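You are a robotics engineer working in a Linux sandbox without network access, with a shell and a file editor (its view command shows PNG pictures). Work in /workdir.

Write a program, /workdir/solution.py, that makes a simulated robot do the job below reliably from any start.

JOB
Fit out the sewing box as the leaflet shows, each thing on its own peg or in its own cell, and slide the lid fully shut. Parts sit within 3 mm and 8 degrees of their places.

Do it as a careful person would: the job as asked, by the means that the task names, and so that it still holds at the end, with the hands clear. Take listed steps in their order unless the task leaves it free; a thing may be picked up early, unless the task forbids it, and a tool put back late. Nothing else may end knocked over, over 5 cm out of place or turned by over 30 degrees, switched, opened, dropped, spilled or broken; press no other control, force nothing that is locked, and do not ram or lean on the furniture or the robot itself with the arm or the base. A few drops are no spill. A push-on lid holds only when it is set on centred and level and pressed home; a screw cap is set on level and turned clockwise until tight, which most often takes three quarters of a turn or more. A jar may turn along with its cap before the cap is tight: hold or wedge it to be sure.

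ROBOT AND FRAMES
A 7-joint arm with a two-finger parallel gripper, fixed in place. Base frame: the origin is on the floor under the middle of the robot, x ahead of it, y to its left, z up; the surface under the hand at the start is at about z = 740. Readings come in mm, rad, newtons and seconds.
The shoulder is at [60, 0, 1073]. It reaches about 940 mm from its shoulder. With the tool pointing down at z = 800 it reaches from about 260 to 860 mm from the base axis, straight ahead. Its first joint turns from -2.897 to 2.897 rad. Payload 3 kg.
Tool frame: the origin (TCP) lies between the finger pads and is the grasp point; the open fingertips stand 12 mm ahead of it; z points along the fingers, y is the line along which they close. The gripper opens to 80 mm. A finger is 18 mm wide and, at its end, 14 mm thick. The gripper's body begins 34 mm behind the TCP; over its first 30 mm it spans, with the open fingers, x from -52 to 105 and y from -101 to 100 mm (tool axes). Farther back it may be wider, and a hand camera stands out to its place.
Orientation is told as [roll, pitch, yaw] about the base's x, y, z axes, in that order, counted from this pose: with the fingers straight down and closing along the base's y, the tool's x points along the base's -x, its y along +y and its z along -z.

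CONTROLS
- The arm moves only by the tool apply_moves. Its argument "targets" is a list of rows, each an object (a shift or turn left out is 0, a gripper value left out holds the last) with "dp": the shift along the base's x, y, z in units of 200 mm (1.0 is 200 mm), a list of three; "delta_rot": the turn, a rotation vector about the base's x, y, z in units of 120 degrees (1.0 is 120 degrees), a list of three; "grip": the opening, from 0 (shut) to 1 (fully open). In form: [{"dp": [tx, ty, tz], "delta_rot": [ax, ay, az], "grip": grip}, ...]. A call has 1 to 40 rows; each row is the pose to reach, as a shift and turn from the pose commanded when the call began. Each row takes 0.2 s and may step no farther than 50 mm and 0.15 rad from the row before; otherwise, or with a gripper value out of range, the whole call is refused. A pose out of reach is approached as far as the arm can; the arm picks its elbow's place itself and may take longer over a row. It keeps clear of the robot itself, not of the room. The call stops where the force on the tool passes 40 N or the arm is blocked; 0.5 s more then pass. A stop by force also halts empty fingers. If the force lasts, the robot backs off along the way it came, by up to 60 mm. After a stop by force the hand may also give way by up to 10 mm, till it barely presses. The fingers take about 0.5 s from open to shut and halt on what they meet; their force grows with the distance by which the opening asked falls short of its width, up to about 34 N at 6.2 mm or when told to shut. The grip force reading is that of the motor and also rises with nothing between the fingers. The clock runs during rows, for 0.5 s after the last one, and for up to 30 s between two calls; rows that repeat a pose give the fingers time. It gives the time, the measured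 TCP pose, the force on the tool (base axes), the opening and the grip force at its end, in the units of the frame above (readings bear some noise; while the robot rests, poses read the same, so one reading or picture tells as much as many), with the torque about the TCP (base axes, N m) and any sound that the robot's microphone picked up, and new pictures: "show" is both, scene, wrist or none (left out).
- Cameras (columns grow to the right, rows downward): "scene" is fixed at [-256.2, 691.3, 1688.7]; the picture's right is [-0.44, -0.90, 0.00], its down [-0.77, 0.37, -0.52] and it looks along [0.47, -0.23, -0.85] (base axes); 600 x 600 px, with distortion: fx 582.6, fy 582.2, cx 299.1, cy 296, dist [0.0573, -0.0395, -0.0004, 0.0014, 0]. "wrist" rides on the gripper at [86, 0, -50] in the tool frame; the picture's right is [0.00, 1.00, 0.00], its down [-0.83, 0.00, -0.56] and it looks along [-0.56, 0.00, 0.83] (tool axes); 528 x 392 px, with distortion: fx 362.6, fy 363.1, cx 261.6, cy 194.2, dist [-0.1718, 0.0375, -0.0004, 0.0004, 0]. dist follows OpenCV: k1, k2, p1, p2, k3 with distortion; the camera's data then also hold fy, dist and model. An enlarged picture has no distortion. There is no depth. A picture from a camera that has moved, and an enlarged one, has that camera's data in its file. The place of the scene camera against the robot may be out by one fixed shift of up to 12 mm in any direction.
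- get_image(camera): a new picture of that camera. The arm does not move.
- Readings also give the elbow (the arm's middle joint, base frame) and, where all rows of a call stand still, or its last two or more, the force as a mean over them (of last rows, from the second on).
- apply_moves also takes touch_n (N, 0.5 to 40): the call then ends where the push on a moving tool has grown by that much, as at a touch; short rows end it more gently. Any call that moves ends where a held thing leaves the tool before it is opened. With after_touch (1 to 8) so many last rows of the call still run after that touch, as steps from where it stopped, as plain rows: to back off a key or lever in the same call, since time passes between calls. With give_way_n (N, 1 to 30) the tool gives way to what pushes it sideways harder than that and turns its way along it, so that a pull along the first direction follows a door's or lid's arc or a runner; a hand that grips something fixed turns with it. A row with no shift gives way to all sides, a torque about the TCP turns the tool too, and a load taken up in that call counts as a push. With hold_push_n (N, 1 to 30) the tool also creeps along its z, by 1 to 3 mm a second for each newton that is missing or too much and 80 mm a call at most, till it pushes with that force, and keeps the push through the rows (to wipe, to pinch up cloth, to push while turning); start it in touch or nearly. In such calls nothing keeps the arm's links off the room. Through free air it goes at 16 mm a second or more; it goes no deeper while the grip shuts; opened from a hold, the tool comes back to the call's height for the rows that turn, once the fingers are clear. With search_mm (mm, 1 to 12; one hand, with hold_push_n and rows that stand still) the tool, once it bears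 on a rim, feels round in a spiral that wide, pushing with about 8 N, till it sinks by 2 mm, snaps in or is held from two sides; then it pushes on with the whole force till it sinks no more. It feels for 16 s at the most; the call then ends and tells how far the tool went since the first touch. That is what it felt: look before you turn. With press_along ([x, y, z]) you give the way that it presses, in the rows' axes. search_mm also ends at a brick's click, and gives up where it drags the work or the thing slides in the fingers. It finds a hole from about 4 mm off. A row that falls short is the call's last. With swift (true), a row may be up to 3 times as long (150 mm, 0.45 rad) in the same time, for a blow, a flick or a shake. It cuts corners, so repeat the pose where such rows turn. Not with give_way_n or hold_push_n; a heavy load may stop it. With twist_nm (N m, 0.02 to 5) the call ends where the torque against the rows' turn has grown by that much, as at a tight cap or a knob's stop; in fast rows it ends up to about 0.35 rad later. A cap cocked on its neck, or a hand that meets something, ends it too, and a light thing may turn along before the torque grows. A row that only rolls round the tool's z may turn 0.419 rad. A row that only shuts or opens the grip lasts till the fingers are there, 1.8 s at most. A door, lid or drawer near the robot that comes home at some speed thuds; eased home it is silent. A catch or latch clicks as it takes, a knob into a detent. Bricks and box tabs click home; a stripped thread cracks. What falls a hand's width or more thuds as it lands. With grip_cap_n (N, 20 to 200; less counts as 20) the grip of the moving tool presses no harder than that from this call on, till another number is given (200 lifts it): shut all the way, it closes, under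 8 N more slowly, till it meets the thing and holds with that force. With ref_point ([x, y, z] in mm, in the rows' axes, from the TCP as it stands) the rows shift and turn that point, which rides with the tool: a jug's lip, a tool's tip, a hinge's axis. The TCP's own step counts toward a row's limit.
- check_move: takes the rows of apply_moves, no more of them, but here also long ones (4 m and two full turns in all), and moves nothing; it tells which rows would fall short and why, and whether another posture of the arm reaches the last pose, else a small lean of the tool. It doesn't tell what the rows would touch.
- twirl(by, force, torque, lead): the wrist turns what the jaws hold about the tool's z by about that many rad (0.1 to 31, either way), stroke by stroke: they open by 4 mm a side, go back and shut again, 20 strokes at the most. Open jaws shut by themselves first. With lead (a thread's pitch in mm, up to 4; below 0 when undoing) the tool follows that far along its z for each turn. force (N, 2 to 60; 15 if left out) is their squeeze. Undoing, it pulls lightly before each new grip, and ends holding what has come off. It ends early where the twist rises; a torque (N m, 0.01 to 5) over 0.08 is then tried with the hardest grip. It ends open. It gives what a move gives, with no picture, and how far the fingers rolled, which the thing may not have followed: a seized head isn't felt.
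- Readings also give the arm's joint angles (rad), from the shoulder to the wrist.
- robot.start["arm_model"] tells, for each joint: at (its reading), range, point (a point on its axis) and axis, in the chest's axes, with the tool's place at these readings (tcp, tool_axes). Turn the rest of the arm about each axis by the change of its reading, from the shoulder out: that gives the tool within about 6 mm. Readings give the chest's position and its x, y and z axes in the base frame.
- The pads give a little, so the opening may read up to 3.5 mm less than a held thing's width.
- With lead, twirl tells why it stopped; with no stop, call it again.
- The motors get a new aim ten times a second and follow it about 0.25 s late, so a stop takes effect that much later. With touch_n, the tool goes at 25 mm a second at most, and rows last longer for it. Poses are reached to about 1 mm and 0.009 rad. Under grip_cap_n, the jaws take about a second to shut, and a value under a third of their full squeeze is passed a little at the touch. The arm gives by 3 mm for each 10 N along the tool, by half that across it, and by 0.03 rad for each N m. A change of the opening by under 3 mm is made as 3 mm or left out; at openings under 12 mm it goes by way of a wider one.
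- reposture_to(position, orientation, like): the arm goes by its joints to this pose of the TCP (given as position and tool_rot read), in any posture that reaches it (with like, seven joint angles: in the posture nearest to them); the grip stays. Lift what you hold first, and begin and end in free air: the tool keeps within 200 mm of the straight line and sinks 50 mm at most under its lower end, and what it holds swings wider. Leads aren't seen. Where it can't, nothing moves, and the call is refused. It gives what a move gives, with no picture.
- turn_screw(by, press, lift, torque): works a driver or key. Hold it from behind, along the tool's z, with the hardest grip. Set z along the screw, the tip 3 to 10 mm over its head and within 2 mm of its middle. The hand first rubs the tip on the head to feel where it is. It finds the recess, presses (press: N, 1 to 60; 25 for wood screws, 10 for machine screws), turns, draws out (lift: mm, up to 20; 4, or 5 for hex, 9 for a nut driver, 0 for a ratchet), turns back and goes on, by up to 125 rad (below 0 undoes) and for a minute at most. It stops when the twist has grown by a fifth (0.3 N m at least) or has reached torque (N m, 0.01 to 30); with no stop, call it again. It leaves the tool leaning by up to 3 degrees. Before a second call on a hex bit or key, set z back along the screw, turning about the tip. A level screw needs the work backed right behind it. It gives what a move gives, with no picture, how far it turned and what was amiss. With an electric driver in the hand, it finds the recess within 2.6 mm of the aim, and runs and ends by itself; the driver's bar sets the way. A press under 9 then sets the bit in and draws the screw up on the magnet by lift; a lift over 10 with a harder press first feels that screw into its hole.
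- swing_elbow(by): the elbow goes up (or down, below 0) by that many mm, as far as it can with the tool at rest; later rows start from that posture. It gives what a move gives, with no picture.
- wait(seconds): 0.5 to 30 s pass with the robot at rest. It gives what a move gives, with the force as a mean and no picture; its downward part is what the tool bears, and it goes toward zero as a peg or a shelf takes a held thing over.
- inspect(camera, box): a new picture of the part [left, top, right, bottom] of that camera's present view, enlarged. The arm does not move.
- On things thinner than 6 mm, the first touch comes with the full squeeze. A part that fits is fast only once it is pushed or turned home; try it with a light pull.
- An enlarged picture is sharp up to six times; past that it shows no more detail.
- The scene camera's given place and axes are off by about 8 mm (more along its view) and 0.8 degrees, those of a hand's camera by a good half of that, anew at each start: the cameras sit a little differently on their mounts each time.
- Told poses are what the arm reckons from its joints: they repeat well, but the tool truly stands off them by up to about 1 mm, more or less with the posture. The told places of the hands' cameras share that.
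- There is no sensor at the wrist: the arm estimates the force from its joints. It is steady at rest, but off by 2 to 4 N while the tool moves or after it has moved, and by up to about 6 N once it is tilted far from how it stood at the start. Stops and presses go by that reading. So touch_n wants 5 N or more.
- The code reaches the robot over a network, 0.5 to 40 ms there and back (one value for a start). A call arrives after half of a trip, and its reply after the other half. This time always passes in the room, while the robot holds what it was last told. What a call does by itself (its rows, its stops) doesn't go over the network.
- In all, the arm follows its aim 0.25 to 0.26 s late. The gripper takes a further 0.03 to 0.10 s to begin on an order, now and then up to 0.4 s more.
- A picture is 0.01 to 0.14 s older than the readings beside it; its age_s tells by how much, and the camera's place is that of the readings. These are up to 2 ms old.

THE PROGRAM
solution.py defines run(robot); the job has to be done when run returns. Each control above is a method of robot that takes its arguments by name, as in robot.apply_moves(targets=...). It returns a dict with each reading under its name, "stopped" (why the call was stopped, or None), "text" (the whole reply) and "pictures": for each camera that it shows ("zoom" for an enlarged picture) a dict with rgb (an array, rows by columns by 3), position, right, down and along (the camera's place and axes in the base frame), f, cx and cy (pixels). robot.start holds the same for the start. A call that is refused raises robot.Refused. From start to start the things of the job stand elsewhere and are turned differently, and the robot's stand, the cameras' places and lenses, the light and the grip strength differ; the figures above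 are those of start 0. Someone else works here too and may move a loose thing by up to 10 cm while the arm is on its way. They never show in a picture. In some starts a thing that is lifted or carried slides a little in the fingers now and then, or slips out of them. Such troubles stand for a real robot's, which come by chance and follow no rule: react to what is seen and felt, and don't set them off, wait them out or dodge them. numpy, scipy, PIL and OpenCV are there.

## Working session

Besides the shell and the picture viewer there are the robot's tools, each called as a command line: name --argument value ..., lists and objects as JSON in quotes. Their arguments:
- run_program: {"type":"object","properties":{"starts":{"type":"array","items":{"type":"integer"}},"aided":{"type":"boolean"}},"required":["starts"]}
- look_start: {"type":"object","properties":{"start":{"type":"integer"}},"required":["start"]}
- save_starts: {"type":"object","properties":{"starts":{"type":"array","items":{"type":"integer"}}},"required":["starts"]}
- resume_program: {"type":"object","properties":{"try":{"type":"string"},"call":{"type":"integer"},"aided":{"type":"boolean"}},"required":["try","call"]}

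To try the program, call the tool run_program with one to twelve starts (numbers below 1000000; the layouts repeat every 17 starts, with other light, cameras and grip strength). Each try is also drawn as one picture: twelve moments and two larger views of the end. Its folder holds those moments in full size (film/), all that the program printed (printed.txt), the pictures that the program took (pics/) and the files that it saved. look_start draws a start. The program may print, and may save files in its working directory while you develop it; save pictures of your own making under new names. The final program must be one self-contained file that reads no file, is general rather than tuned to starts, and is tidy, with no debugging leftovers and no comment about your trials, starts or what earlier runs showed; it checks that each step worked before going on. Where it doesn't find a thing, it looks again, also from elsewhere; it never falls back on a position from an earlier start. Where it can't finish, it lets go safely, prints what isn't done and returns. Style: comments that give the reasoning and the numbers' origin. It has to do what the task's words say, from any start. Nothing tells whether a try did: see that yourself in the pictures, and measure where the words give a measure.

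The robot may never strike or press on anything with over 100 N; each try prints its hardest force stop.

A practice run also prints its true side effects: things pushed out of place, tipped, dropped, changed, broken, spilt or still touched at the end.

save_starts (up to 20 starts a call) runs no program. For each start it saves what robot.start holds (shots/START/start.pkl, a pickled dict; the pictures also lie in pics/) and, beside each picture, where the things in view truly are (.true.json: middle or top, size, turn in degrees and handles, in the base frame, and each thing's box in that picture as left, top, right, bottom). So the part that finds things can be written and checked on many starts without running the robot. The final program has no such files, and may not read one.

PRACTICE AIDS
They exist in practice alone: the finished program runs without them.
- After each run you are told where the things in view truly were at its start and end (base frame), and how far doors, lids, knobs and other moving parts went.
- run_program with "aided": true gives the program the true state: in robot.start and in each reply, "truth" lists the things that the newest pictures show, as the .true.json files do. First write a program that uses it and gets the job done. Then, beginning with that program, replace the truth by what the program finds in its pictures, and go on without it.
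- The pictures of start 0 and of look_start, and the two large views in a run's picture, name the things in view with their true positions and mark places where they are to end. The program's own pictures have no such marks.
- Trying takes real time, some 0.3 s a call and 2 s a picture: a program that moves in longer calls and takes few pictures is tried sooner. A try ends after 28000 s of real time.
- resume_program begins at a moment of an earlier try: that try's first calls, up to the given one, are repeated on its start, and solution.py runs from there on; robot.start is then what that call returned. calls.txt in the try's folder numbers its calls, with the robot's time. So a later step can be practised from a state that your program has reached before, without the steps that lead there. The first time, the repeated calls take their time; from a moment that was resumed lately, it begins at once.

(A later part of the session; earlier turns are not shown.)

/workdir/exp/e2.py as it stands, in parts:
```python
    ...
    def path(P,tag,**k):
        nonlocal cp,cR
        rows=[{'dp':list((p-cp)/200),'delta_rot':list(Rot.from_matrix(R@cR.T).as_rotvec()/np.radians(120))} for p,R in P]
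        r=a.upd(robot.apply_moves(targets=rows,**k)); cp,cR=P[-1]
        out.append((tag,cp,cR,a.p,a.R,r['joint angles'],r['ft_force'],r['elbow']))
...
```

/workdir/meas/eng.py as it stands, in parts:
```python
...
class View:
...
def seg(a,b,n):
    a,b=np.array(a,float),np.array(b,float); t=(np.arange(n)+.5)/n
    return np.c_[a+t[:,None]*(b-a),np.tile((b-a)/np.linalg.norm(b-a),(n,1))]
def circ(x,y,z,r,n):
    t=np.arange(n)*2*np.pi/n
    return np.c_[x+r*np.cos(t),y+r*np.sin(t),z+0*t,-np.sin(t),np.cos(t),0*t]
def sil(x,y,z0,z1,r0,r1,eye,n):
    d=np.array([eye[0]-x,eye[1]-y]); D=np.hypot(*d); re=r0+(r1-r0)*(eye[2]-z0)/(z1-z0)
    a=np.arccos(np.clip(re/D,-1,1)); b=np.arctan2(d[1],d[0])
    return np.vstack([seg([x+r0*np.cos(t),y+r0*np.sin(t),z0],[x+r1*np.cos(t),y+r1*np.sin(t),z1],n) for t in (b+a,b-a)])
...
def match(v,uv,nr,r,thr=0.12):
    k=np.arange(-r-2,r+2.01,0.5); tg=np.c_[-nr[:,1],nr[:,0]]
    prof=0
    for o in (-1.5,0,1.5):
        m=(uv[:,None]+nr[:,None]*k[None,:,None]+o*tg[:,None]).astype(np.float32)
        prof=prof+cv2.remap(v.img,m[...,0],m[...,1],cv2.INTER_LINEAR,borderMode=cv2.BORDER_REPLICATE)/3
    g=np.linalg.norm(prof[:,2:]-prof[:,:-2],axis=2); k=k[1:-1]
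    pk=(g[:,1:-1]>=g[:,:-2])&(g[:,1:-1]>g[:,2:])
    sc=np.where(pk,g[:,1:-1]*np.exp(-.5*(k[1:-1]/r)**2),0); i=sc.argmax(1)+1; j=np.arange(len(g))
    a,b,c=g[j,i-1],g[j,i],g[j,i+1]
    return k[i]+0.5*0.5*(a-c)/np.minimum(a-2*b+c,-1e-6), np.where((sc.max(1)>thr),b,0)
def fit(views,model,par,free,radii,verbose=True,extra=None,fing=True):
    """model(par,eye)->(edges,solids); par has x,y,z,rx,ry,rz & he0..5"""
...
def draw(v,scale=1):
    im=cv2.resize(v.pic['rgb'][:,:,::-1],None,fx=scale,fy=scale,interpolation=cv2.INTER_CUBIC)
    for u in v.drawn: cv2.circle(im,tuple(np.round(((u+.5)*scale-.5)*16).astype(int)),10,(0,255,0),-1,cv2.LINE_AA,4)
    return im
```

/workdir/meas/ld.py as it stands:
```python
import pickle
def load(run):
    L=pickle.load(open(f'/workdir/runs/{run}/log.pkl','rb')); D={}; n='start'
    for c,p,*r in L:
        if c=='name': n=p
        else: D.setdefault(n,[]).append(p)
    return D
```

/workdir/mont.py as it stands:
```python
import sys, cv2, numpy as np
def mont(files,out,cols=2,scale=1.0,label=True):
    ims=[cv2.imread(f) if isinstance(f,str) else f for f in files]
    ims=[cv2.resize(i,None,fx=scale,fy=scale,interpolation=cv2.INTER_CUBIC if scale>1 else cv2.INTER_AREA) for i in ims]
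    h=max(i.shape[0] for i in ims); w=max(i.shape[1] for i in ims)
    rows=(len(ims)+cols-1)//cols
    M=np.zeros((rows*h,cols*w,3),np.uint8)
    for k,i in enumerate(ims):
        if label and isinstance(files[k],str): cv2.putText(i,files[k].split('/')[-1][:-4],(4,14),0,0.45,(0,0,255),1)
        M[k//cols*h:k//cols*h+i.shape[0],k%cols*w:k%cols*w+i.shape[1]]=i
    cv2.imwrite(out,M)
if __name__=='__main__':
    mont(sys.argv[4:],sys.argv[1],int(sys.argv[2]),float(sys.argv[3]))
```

View /workdir/v/a.png

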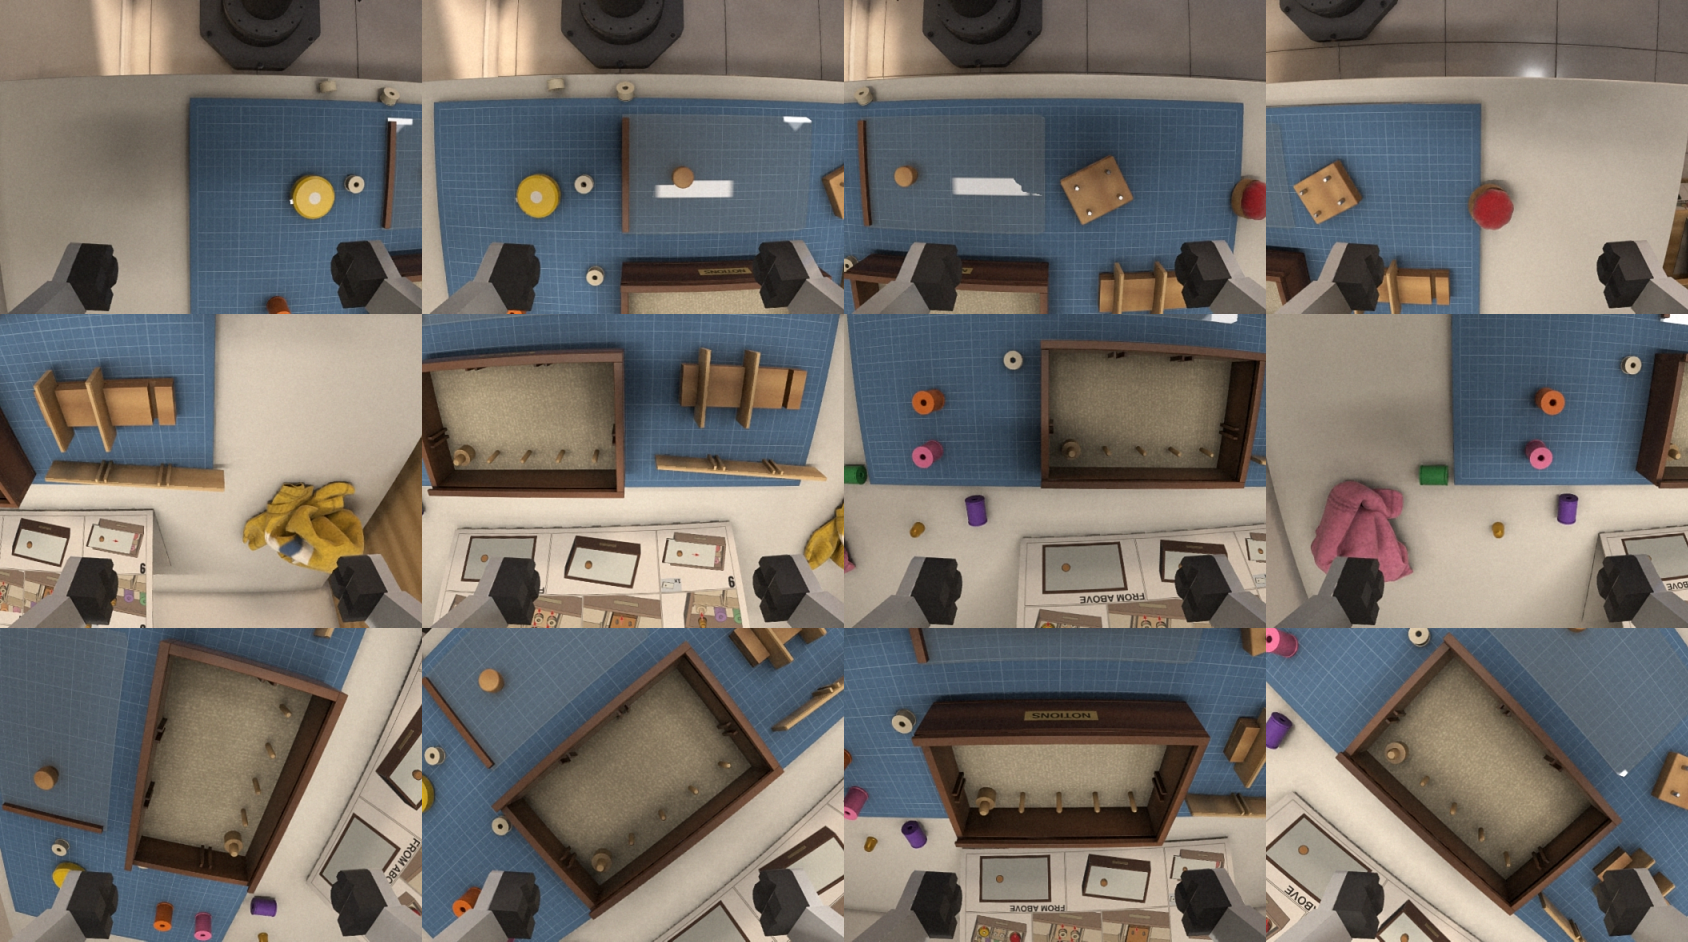

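```bash
cd /workdir/meas; cat > parts.py <<'E'
from eng import *
from ld import load
import sys; sys.path.insert(0,'/workdir')
from mont import mont
from box import boxm
b=pickle.load(open('box1.pkl','rb')); HE0={k:b[k] for k in b if k in 'h0 h1 h2 h3 h4 h5'.split()}
def lathe(prof,eye,x=0,y=0,skip=()):
    E=[];S=[]
    for i,(r,z) in enumerate(prof):
        if i not in skip: E.append(circ(x,y,z,r,48))
    for (r0,z0),(r1,z1) in zip(prof,prof[1:]):
        if z1-z0>0.3: E.append(sil(x,y,z0,z1,r0,r1,eye,8)); S.append((x,y,z0,z1,min(r0,r1)))
    return E,S
def brick(x0,x1,y0,y1,z0,z1,n=20):
    E=[]
    for a in (0,1):
        for c in (0,1):
            X,Y,Z=(x0,x1),(y0,y1),(z0,z1)
            E+=[seg([x0+.1*(x1-x0),Y[a],Z[c]],[x1-.1*(x1-x0),Y[a],Z[c]],n),seg([X[a],y0+.1*(y1-y0),Z[c]],[X[a],y1-.1*(y1-y0),Z[c]],n),seg([X[a],Y[c],z0+.1*(z1-z0)],[X[a],Y[c],z1-.1*(z1-z0)],n)]
    return E,[(x0,x1,y0,y1,z0,z1)]
def reel(p,eye):
    E,S=lathe([(p['R'],0),(p['R'],p['t']),(p['r'],p['t']),(p['r'],p['H']-p['t']),(p['R'],p['H']-p['t']),(p['R'],p['H'])],eye)
    return np.vstack(E+[circ(0,0,p['H'],p['c'],24),circ(0,0,p['H']-p['cd'],p['b'],24)]),[(x,y,a,min(c,p['H']-2),r) if c>p['H']-.1 and 0 else (x,y,a,c,r) for x,y,a,c,r in S]
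def thim(p,eye):
    E,S=lathe([(p['R'],0),(p['R'],p['t']),(p['r'],p['t']),(p['r1'],15),(p['r2'],18.5),(p['r3'],p['H'])],eye,skip=(3,4))
    return np.vstack(E),S
def tape(p,eye):
    E,S=lathe([(p['R']-p['c'],0),(p['R'],p['d']),(p['R'],p['H']-p['d']),(p['R']-p['c'],p['H'])],eye)
    return np.vstack(E+[circ(0,0,p['H'],p['w'],24)]),S
def knob(p,eye):
    E,S=lathe([(p['r'],3),(p['r'],p['z1']),(p['R'],p['z1']),(p['R'],p['z2']),(p['R2'],p['H'])],eye)
    return np.vstack(E),S
def block(p,eye):
    E,S=brick(-p['a'],p['a'],-p['b'],p['b'],0,p['H'])
    for s in (-1,1):
        for t in (-1,1):
            e,so=lathe([(p['r'],p['H']),(p['r'],p['H2']-2),(p['r2'],p['H2'])],eye,s*p['px'],t*p['py'],skip=(1,)); E+=e; S+=so
    return np.vstack(E),S
if __name__=='__main__':
    D=load('008_start0'); out=[]
    def go(name,model,par,free,rad=(3,2,1,1,.6,.4,.3),n=4):
        V=[View(p) for p in D[name][:n]]; par={**HE0,'yaw':0,**par}
        par=fit(V,model,par,['x','y','z']+(['yaw'] if model is block else []),[3,2,1.5,1],verbose=False)
        par=fit(V,model,par,['x','y','z']+free,rad[2:],verbose=False); out.extend(draw(v) for v in V[:2]); return par
    go('reel',reel,dict(x=584,y=426,z=748,R=12.75,r=11.7,t=1.8,H=34,c=4.3,cd=0,b=3.4),'R r t H c'.split())
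    go('bobbin',reel,dict(x=477,y=342,z=748,R=10,r=9,t=1.2,H=11.5,c=3.6,cd=0,b=3.0),'R r t H c'.split())
    go('thimble',thim,dict(x=694,y=485,z=739,R=8.8,r=8.2,t=2,r1=7.3,r2=6.3,r3=4.7,H=21),'R r t r1 r2 r3 H'.split())
    go('tape',tape,dict(x=465,y=176,z=748,R=25,c=3,d=3,H=18,w=7),'R c d H w'.split())
    go('knob',knob,dict(x=352.5+.7071*(48-180),y=571+.7071*(-48-180),z=748,r=8,R=12,R2=10,z1=10,z2=20,H=23),'r R R2 z1 z2 H'.split())
    go('block',block,dict(x=44,y=526,z=748,yaw=-111,a=28,b=33,H=18,H2=29,r=2.5,r2=1.6,px=15,py=20),'yaw a b H H2 r r2 px py'.split())
    mont(out,'/workdir/v/a.png',4,.8)
E
python3 parts.py
```

```text
x=584.93, y=426.84, z=747.76
x=584.86, y=426.82, z=750.01, R=12.90, r=12.89, t=-0.03, H=31.73, c=3.35
x=478.09, y=342.43, z=747.82
x=478.10, y=342.45, z=748.80, R=10.14, r=10.12, t=-0.54, H=10.15, c=3.01
x=694.80, y=485.17, z=738.80
x=694.79, y=485.09, z=739.08, R=8.88, r=8.89, t=3.01, r1=7.54, r2=7.29, r3=4.96, H=20.44
x=465.82, y=176.25, z=747.99
x=465.89, y=176.13, z=748.10, R=24.79, c=3.01, d=3.04, H=17.99, w=6.92
x=259.72, y=405.78, z=749.49
x=259.73, y=405.86, z=750.45, r=8.65, R=11.85, R2=10.91, z1=8.73, z2=19.39, H=20.70
x=44.54, y=526.23, z=746.59, yaw=-111.04
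x=44.66, y=526.27, z=749.73, yaw=-111.14, a=27.88, b=32.73, H=15.11, H2=27.31, r=2.69, r2=1.75, px=15.43, py=18.89
```

View /workdir/v/a.png

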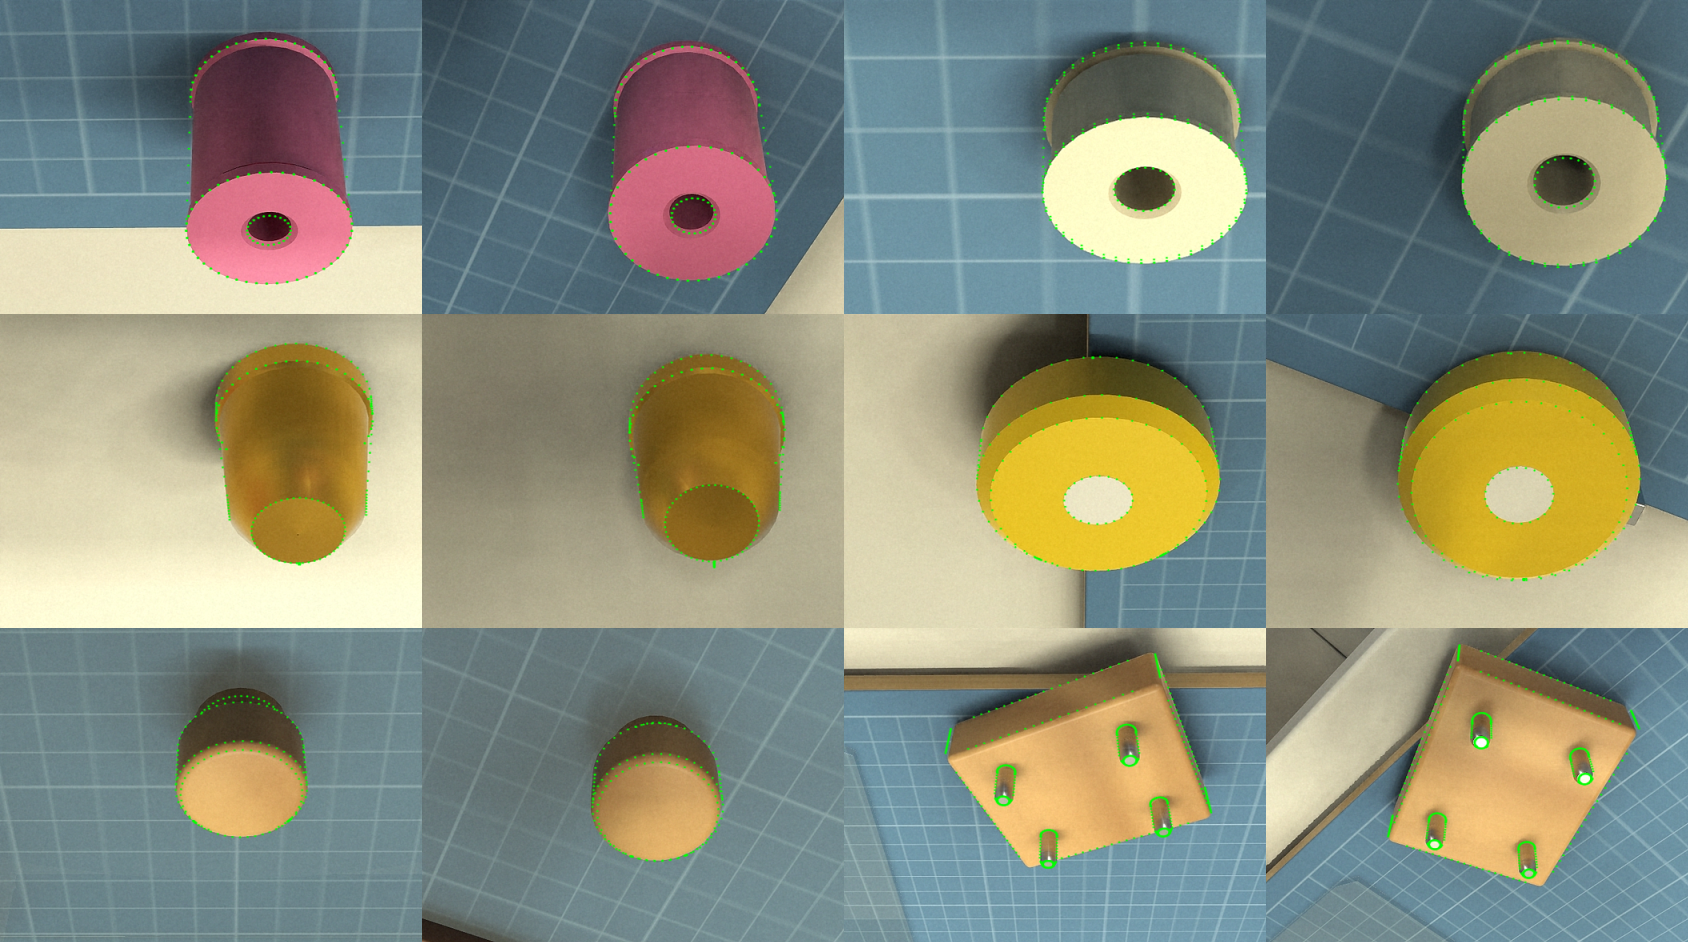

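```bash
cd /workdir/meas; sed -i 's/sc=np.where(pk,g\[:,1:-1\]\*np.exp(-.5\*(k\[1:-1\]\/r)\*\*2),0)/sc=np.where(pk\&(g[:,1:-1]>thr),g[:,1:-1]**POW[0]*np.exp(-.5*(k[1:-1]\/r)**2),0)/; s/^FING=/POW=[1.0]\nFING=/; s/np.where((sc.max(1)>thr),b,0)/np.where((sc.max(1)>0),b,0)/' eng.py
cat > parts2.py <<'E'
from parts import *
D=load('008_start0'); out=[]
def go(name,model,par,free,n=4,pre=True):
    V=[View(p) for p in D[name][:n]]; par={**HE0,'yaw':0,**par}
    POW[0]=1; par=fit(V,model,par,['x','y'],[1,.6],verbose=False)
    POW[0]=.25; par=fit(V,model,par,['x','y']+free,[.5,.4,.3,.3,.2],verbose=False); out.extend(draw(v) for v in V[:3]); return par
go('reel',reel,dict(x=584.9,y=426.8,z=747.8,R=12.85,r=11.8,t=2,H=34,c=4.4,cd=1,b=3.4),'R r t H c b cd'.split())
go('bobbin',reel,dict(x=478.1,y=342.4,z=747.7,R=10,r=9,t=1.2,H=11.4,c=3.6,cd=.6,b=3.0),'R r t H c b cd'.split())
def thim(p,eye):
    E,S=lathe([(p['R'],0),(p['R'],p['t']),(p['r'],p['t']),(p['r1'],16),(p['r2'],19),(p['r3'],p['H'])],eye,skip=(3,4))
    return np.vstack(E),S
go('thimble',thim,dict(x=694.8,y=485.1,z=738.8,R=8.8,r=8.2,t=2.5,r1=7.2,r2=6.6,r3=4.9,H=20.7),'R r t r1 r2 r3 H'.split())
go('knob',knob,dict(x=259.7,y=405.8,z=747.8,r=8.6,R=11.9,R2=10.9,z1=11,z2=22,H=23.3),'r R R2 z1 z2 H'.split())
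mont(out,'/workdir/v/a.png',3,.9)
E
python3 parts2.py
```

```text
x=584.89, y=426.87
x=584.93, y=427.04, R=12.89, r=11.64, t=2.01, H=33.84, c=4.42, b=3.40, cd=1.00
x=478.11, y=342.43
x=478.06, y=342.44, R=10.11, r=9.29, t=0.87, H=11.81, c=3.62, b=3.01, cd=0.77
x=694.81, y=485.16
x=694.79, y=485.10, R=8.85, r=8.36, t=3.27, r1=7.64, r2=6.98, r3=4.96, H=20.73
x=259.73, y=405.82
x=259.75, y=405.88, r=8.66, R=11.87, R2=10.95, z1=11.40, z2=22.13, H=23.36
```

View /workdir/v/a.png

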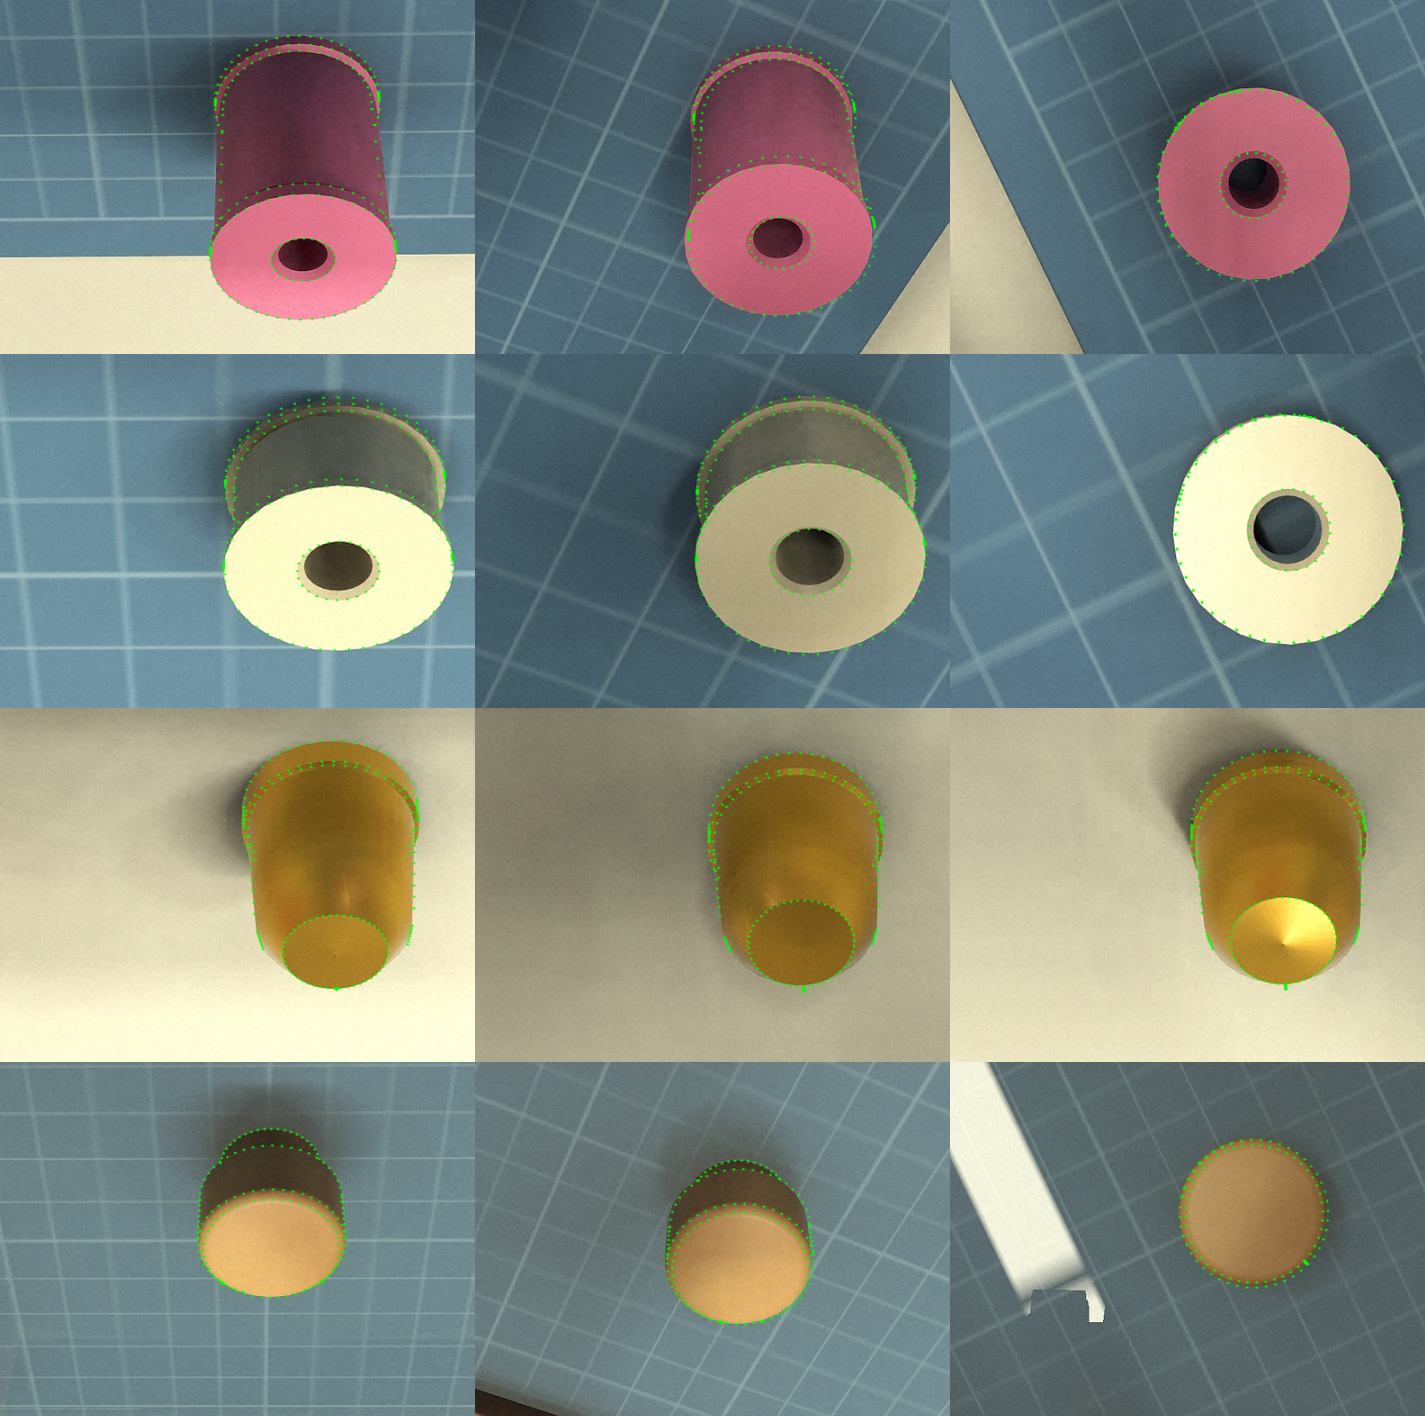

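```bash
cd /workdir/meas; cat > parts3.py <<'E'
from parts import *
D=load('008_start0'); out=[]
def lid(p,eye):
    E,S=brick(p['s0'],p['s1'],-p['sw'],p['sw'],3,p['sh'],60)
    e,s=lathe([(8.66,3),(8.66,11.4),(11.87,11.4),(11.87,22.1),(10.95,23.36)],eye,48,0); E+=e; S+=s
    a,b,w,c,d=p['a'],p['b'],p['w'],p['c'],p['d']
    for z in (p['t'],):
        E+=[seg([a,-w+d,z],[a,w-d,z],80)]
        for s in (-1,1): E+=[seg([a+c,s*w,z],[b,s*w,z],120),seg([a,s*(w-d),z],[a+c,s*w,z],10)]
    return np.vstack(E),S
V=[View(p) for k in ('knob','strip','lidend') for p in D[k]]
par={**HE0,**dict(x=259.75-48*.7071,y=405.88+48*.7071,z=747.8,yaw=-45,s0=105,s1=111,sw=66,sh=9,a=-114,b=111,w=71,c=8,d=3,t=3)}
POW[0]=1; par=fit(V,lid,par,'s0 s1 sw sh a w'.split(),[4,3,2,1],verbose=False)
POW[0]=.5; par=fit(V,lid,par,'x y yaw s0 s1 sw sh a w c d'.split(),[1,.5,.4,.3],verbose=False)
out+=[draw(v) for v in V[4:]]
mont(out,'/workdir/v/a.png',4,.85)
E
python3 parts3.py
```

```text
s0=107.85, s1=107.85, sw=66.77, sh=9.60, a=-115.41, w=68.98
x=225.81, y=439.82, yaw=-45.02, s0=107.85, s1=107.85, sw=66.88, sh=9.48, a=-115.47, w=69.05, c=7.42, d=3.81
```

View /workdir/v/a.png

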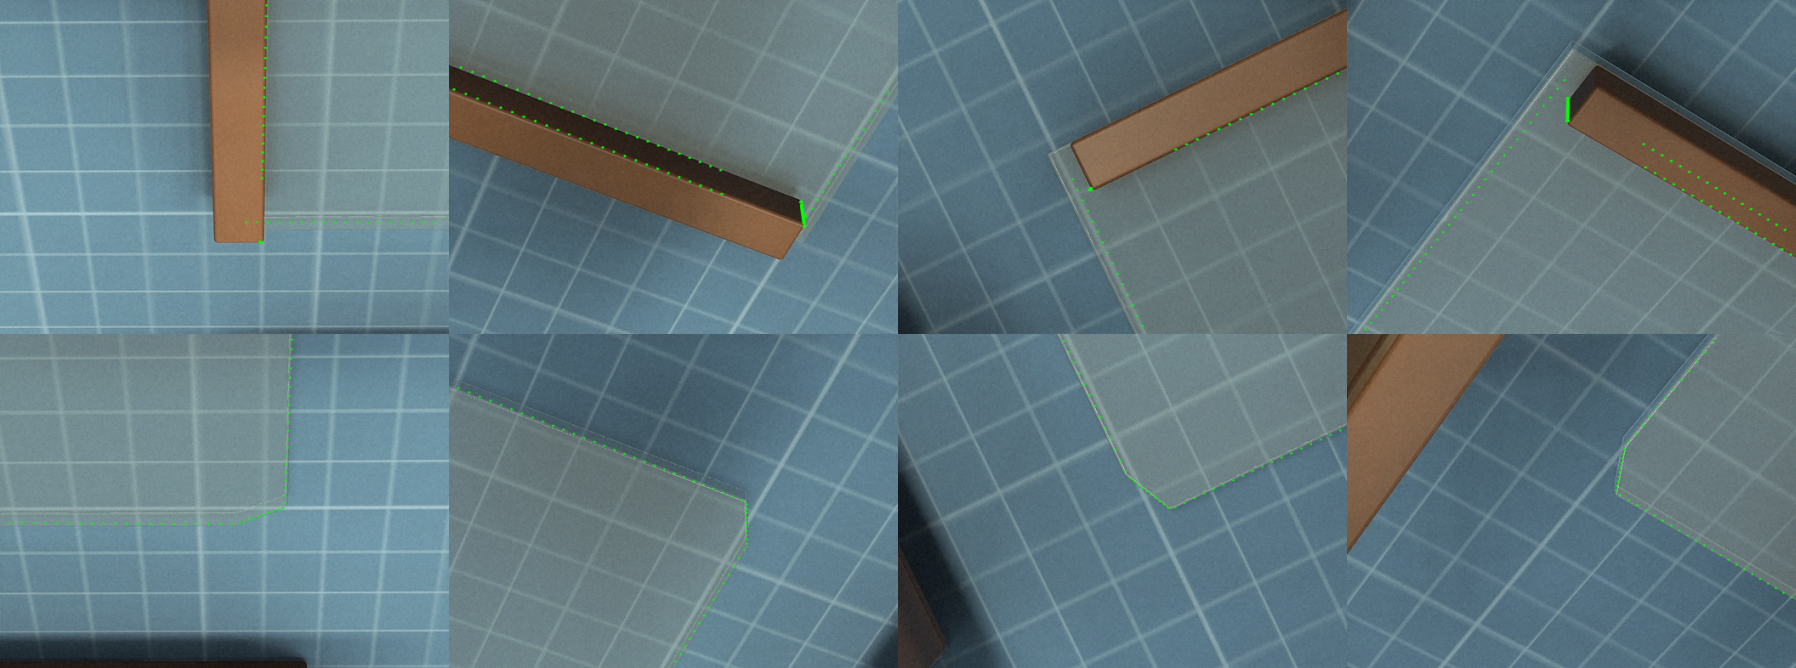

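```bash
cd /workdir/meas; cat > parts3.py <<'E'
from parts import *
D=load('008_start0'); out=[]
def lid(p,eye):
    E,S=brick(p['s0'],p['s1'],-p['sw'],p['sw'],3,p['sh'],60)
    E+=[seg([x,55,z],[x,65,z],10) for x in (p['s0'],p['s1']) for z in (3,p['sh'])]
    e,s=lathe([(8.66,3),(8.66,11.4),(11.87,11.4),(11.87,22.1),(10.95,23.36)],eye,48,0); E+=e; S+=s
    a,b,w,c,d=p['a'],p['b'],p['w'],p['c'],p['d']
    for z in (p['t'],):
        E+=[seg([a,-w+d,z],[a,w-d,z],80)]
        for s in (-1,1): E+=[seg([a+c,s*w,z],[b,s*p['w1'],z],120),seg([a,s*(w-d),z],[a+c,s*w,z],10)]
    return np.vstack(E),S
V=[View(p) for k in ('knob','strip','lidend') for p in D[k]]
par={**HE0,**dict(x=225.8,y=439.8,z=747.8,yaw=-45,s0=107.8,s1=115.4,sw=66.9,sh=9.5,a=-115.5,b=115.5,w=69,w1=70.7,c=8,d=3,t=3)}
POW[0]=1; par=fit(V,lid,par,'x y yaw s0 s1 sw sh a w w1 c d'.split(),[1,.7,.5,.4,.3],verbose=False)
out+=[draw(V[i]) for i in (4,6,7,8,9,11)]
mont(out,'/workdir/v/a.png',3,1.1)
E
python3 parts3.py
```

```text
x=225.34, y=439.34, yaw=-44.22, s0=108.35, s1=116.19, sw=65.76, sh=9.91, a=-114.84, w=71.45, w1=70.02, c=8.23, d=4.08
```

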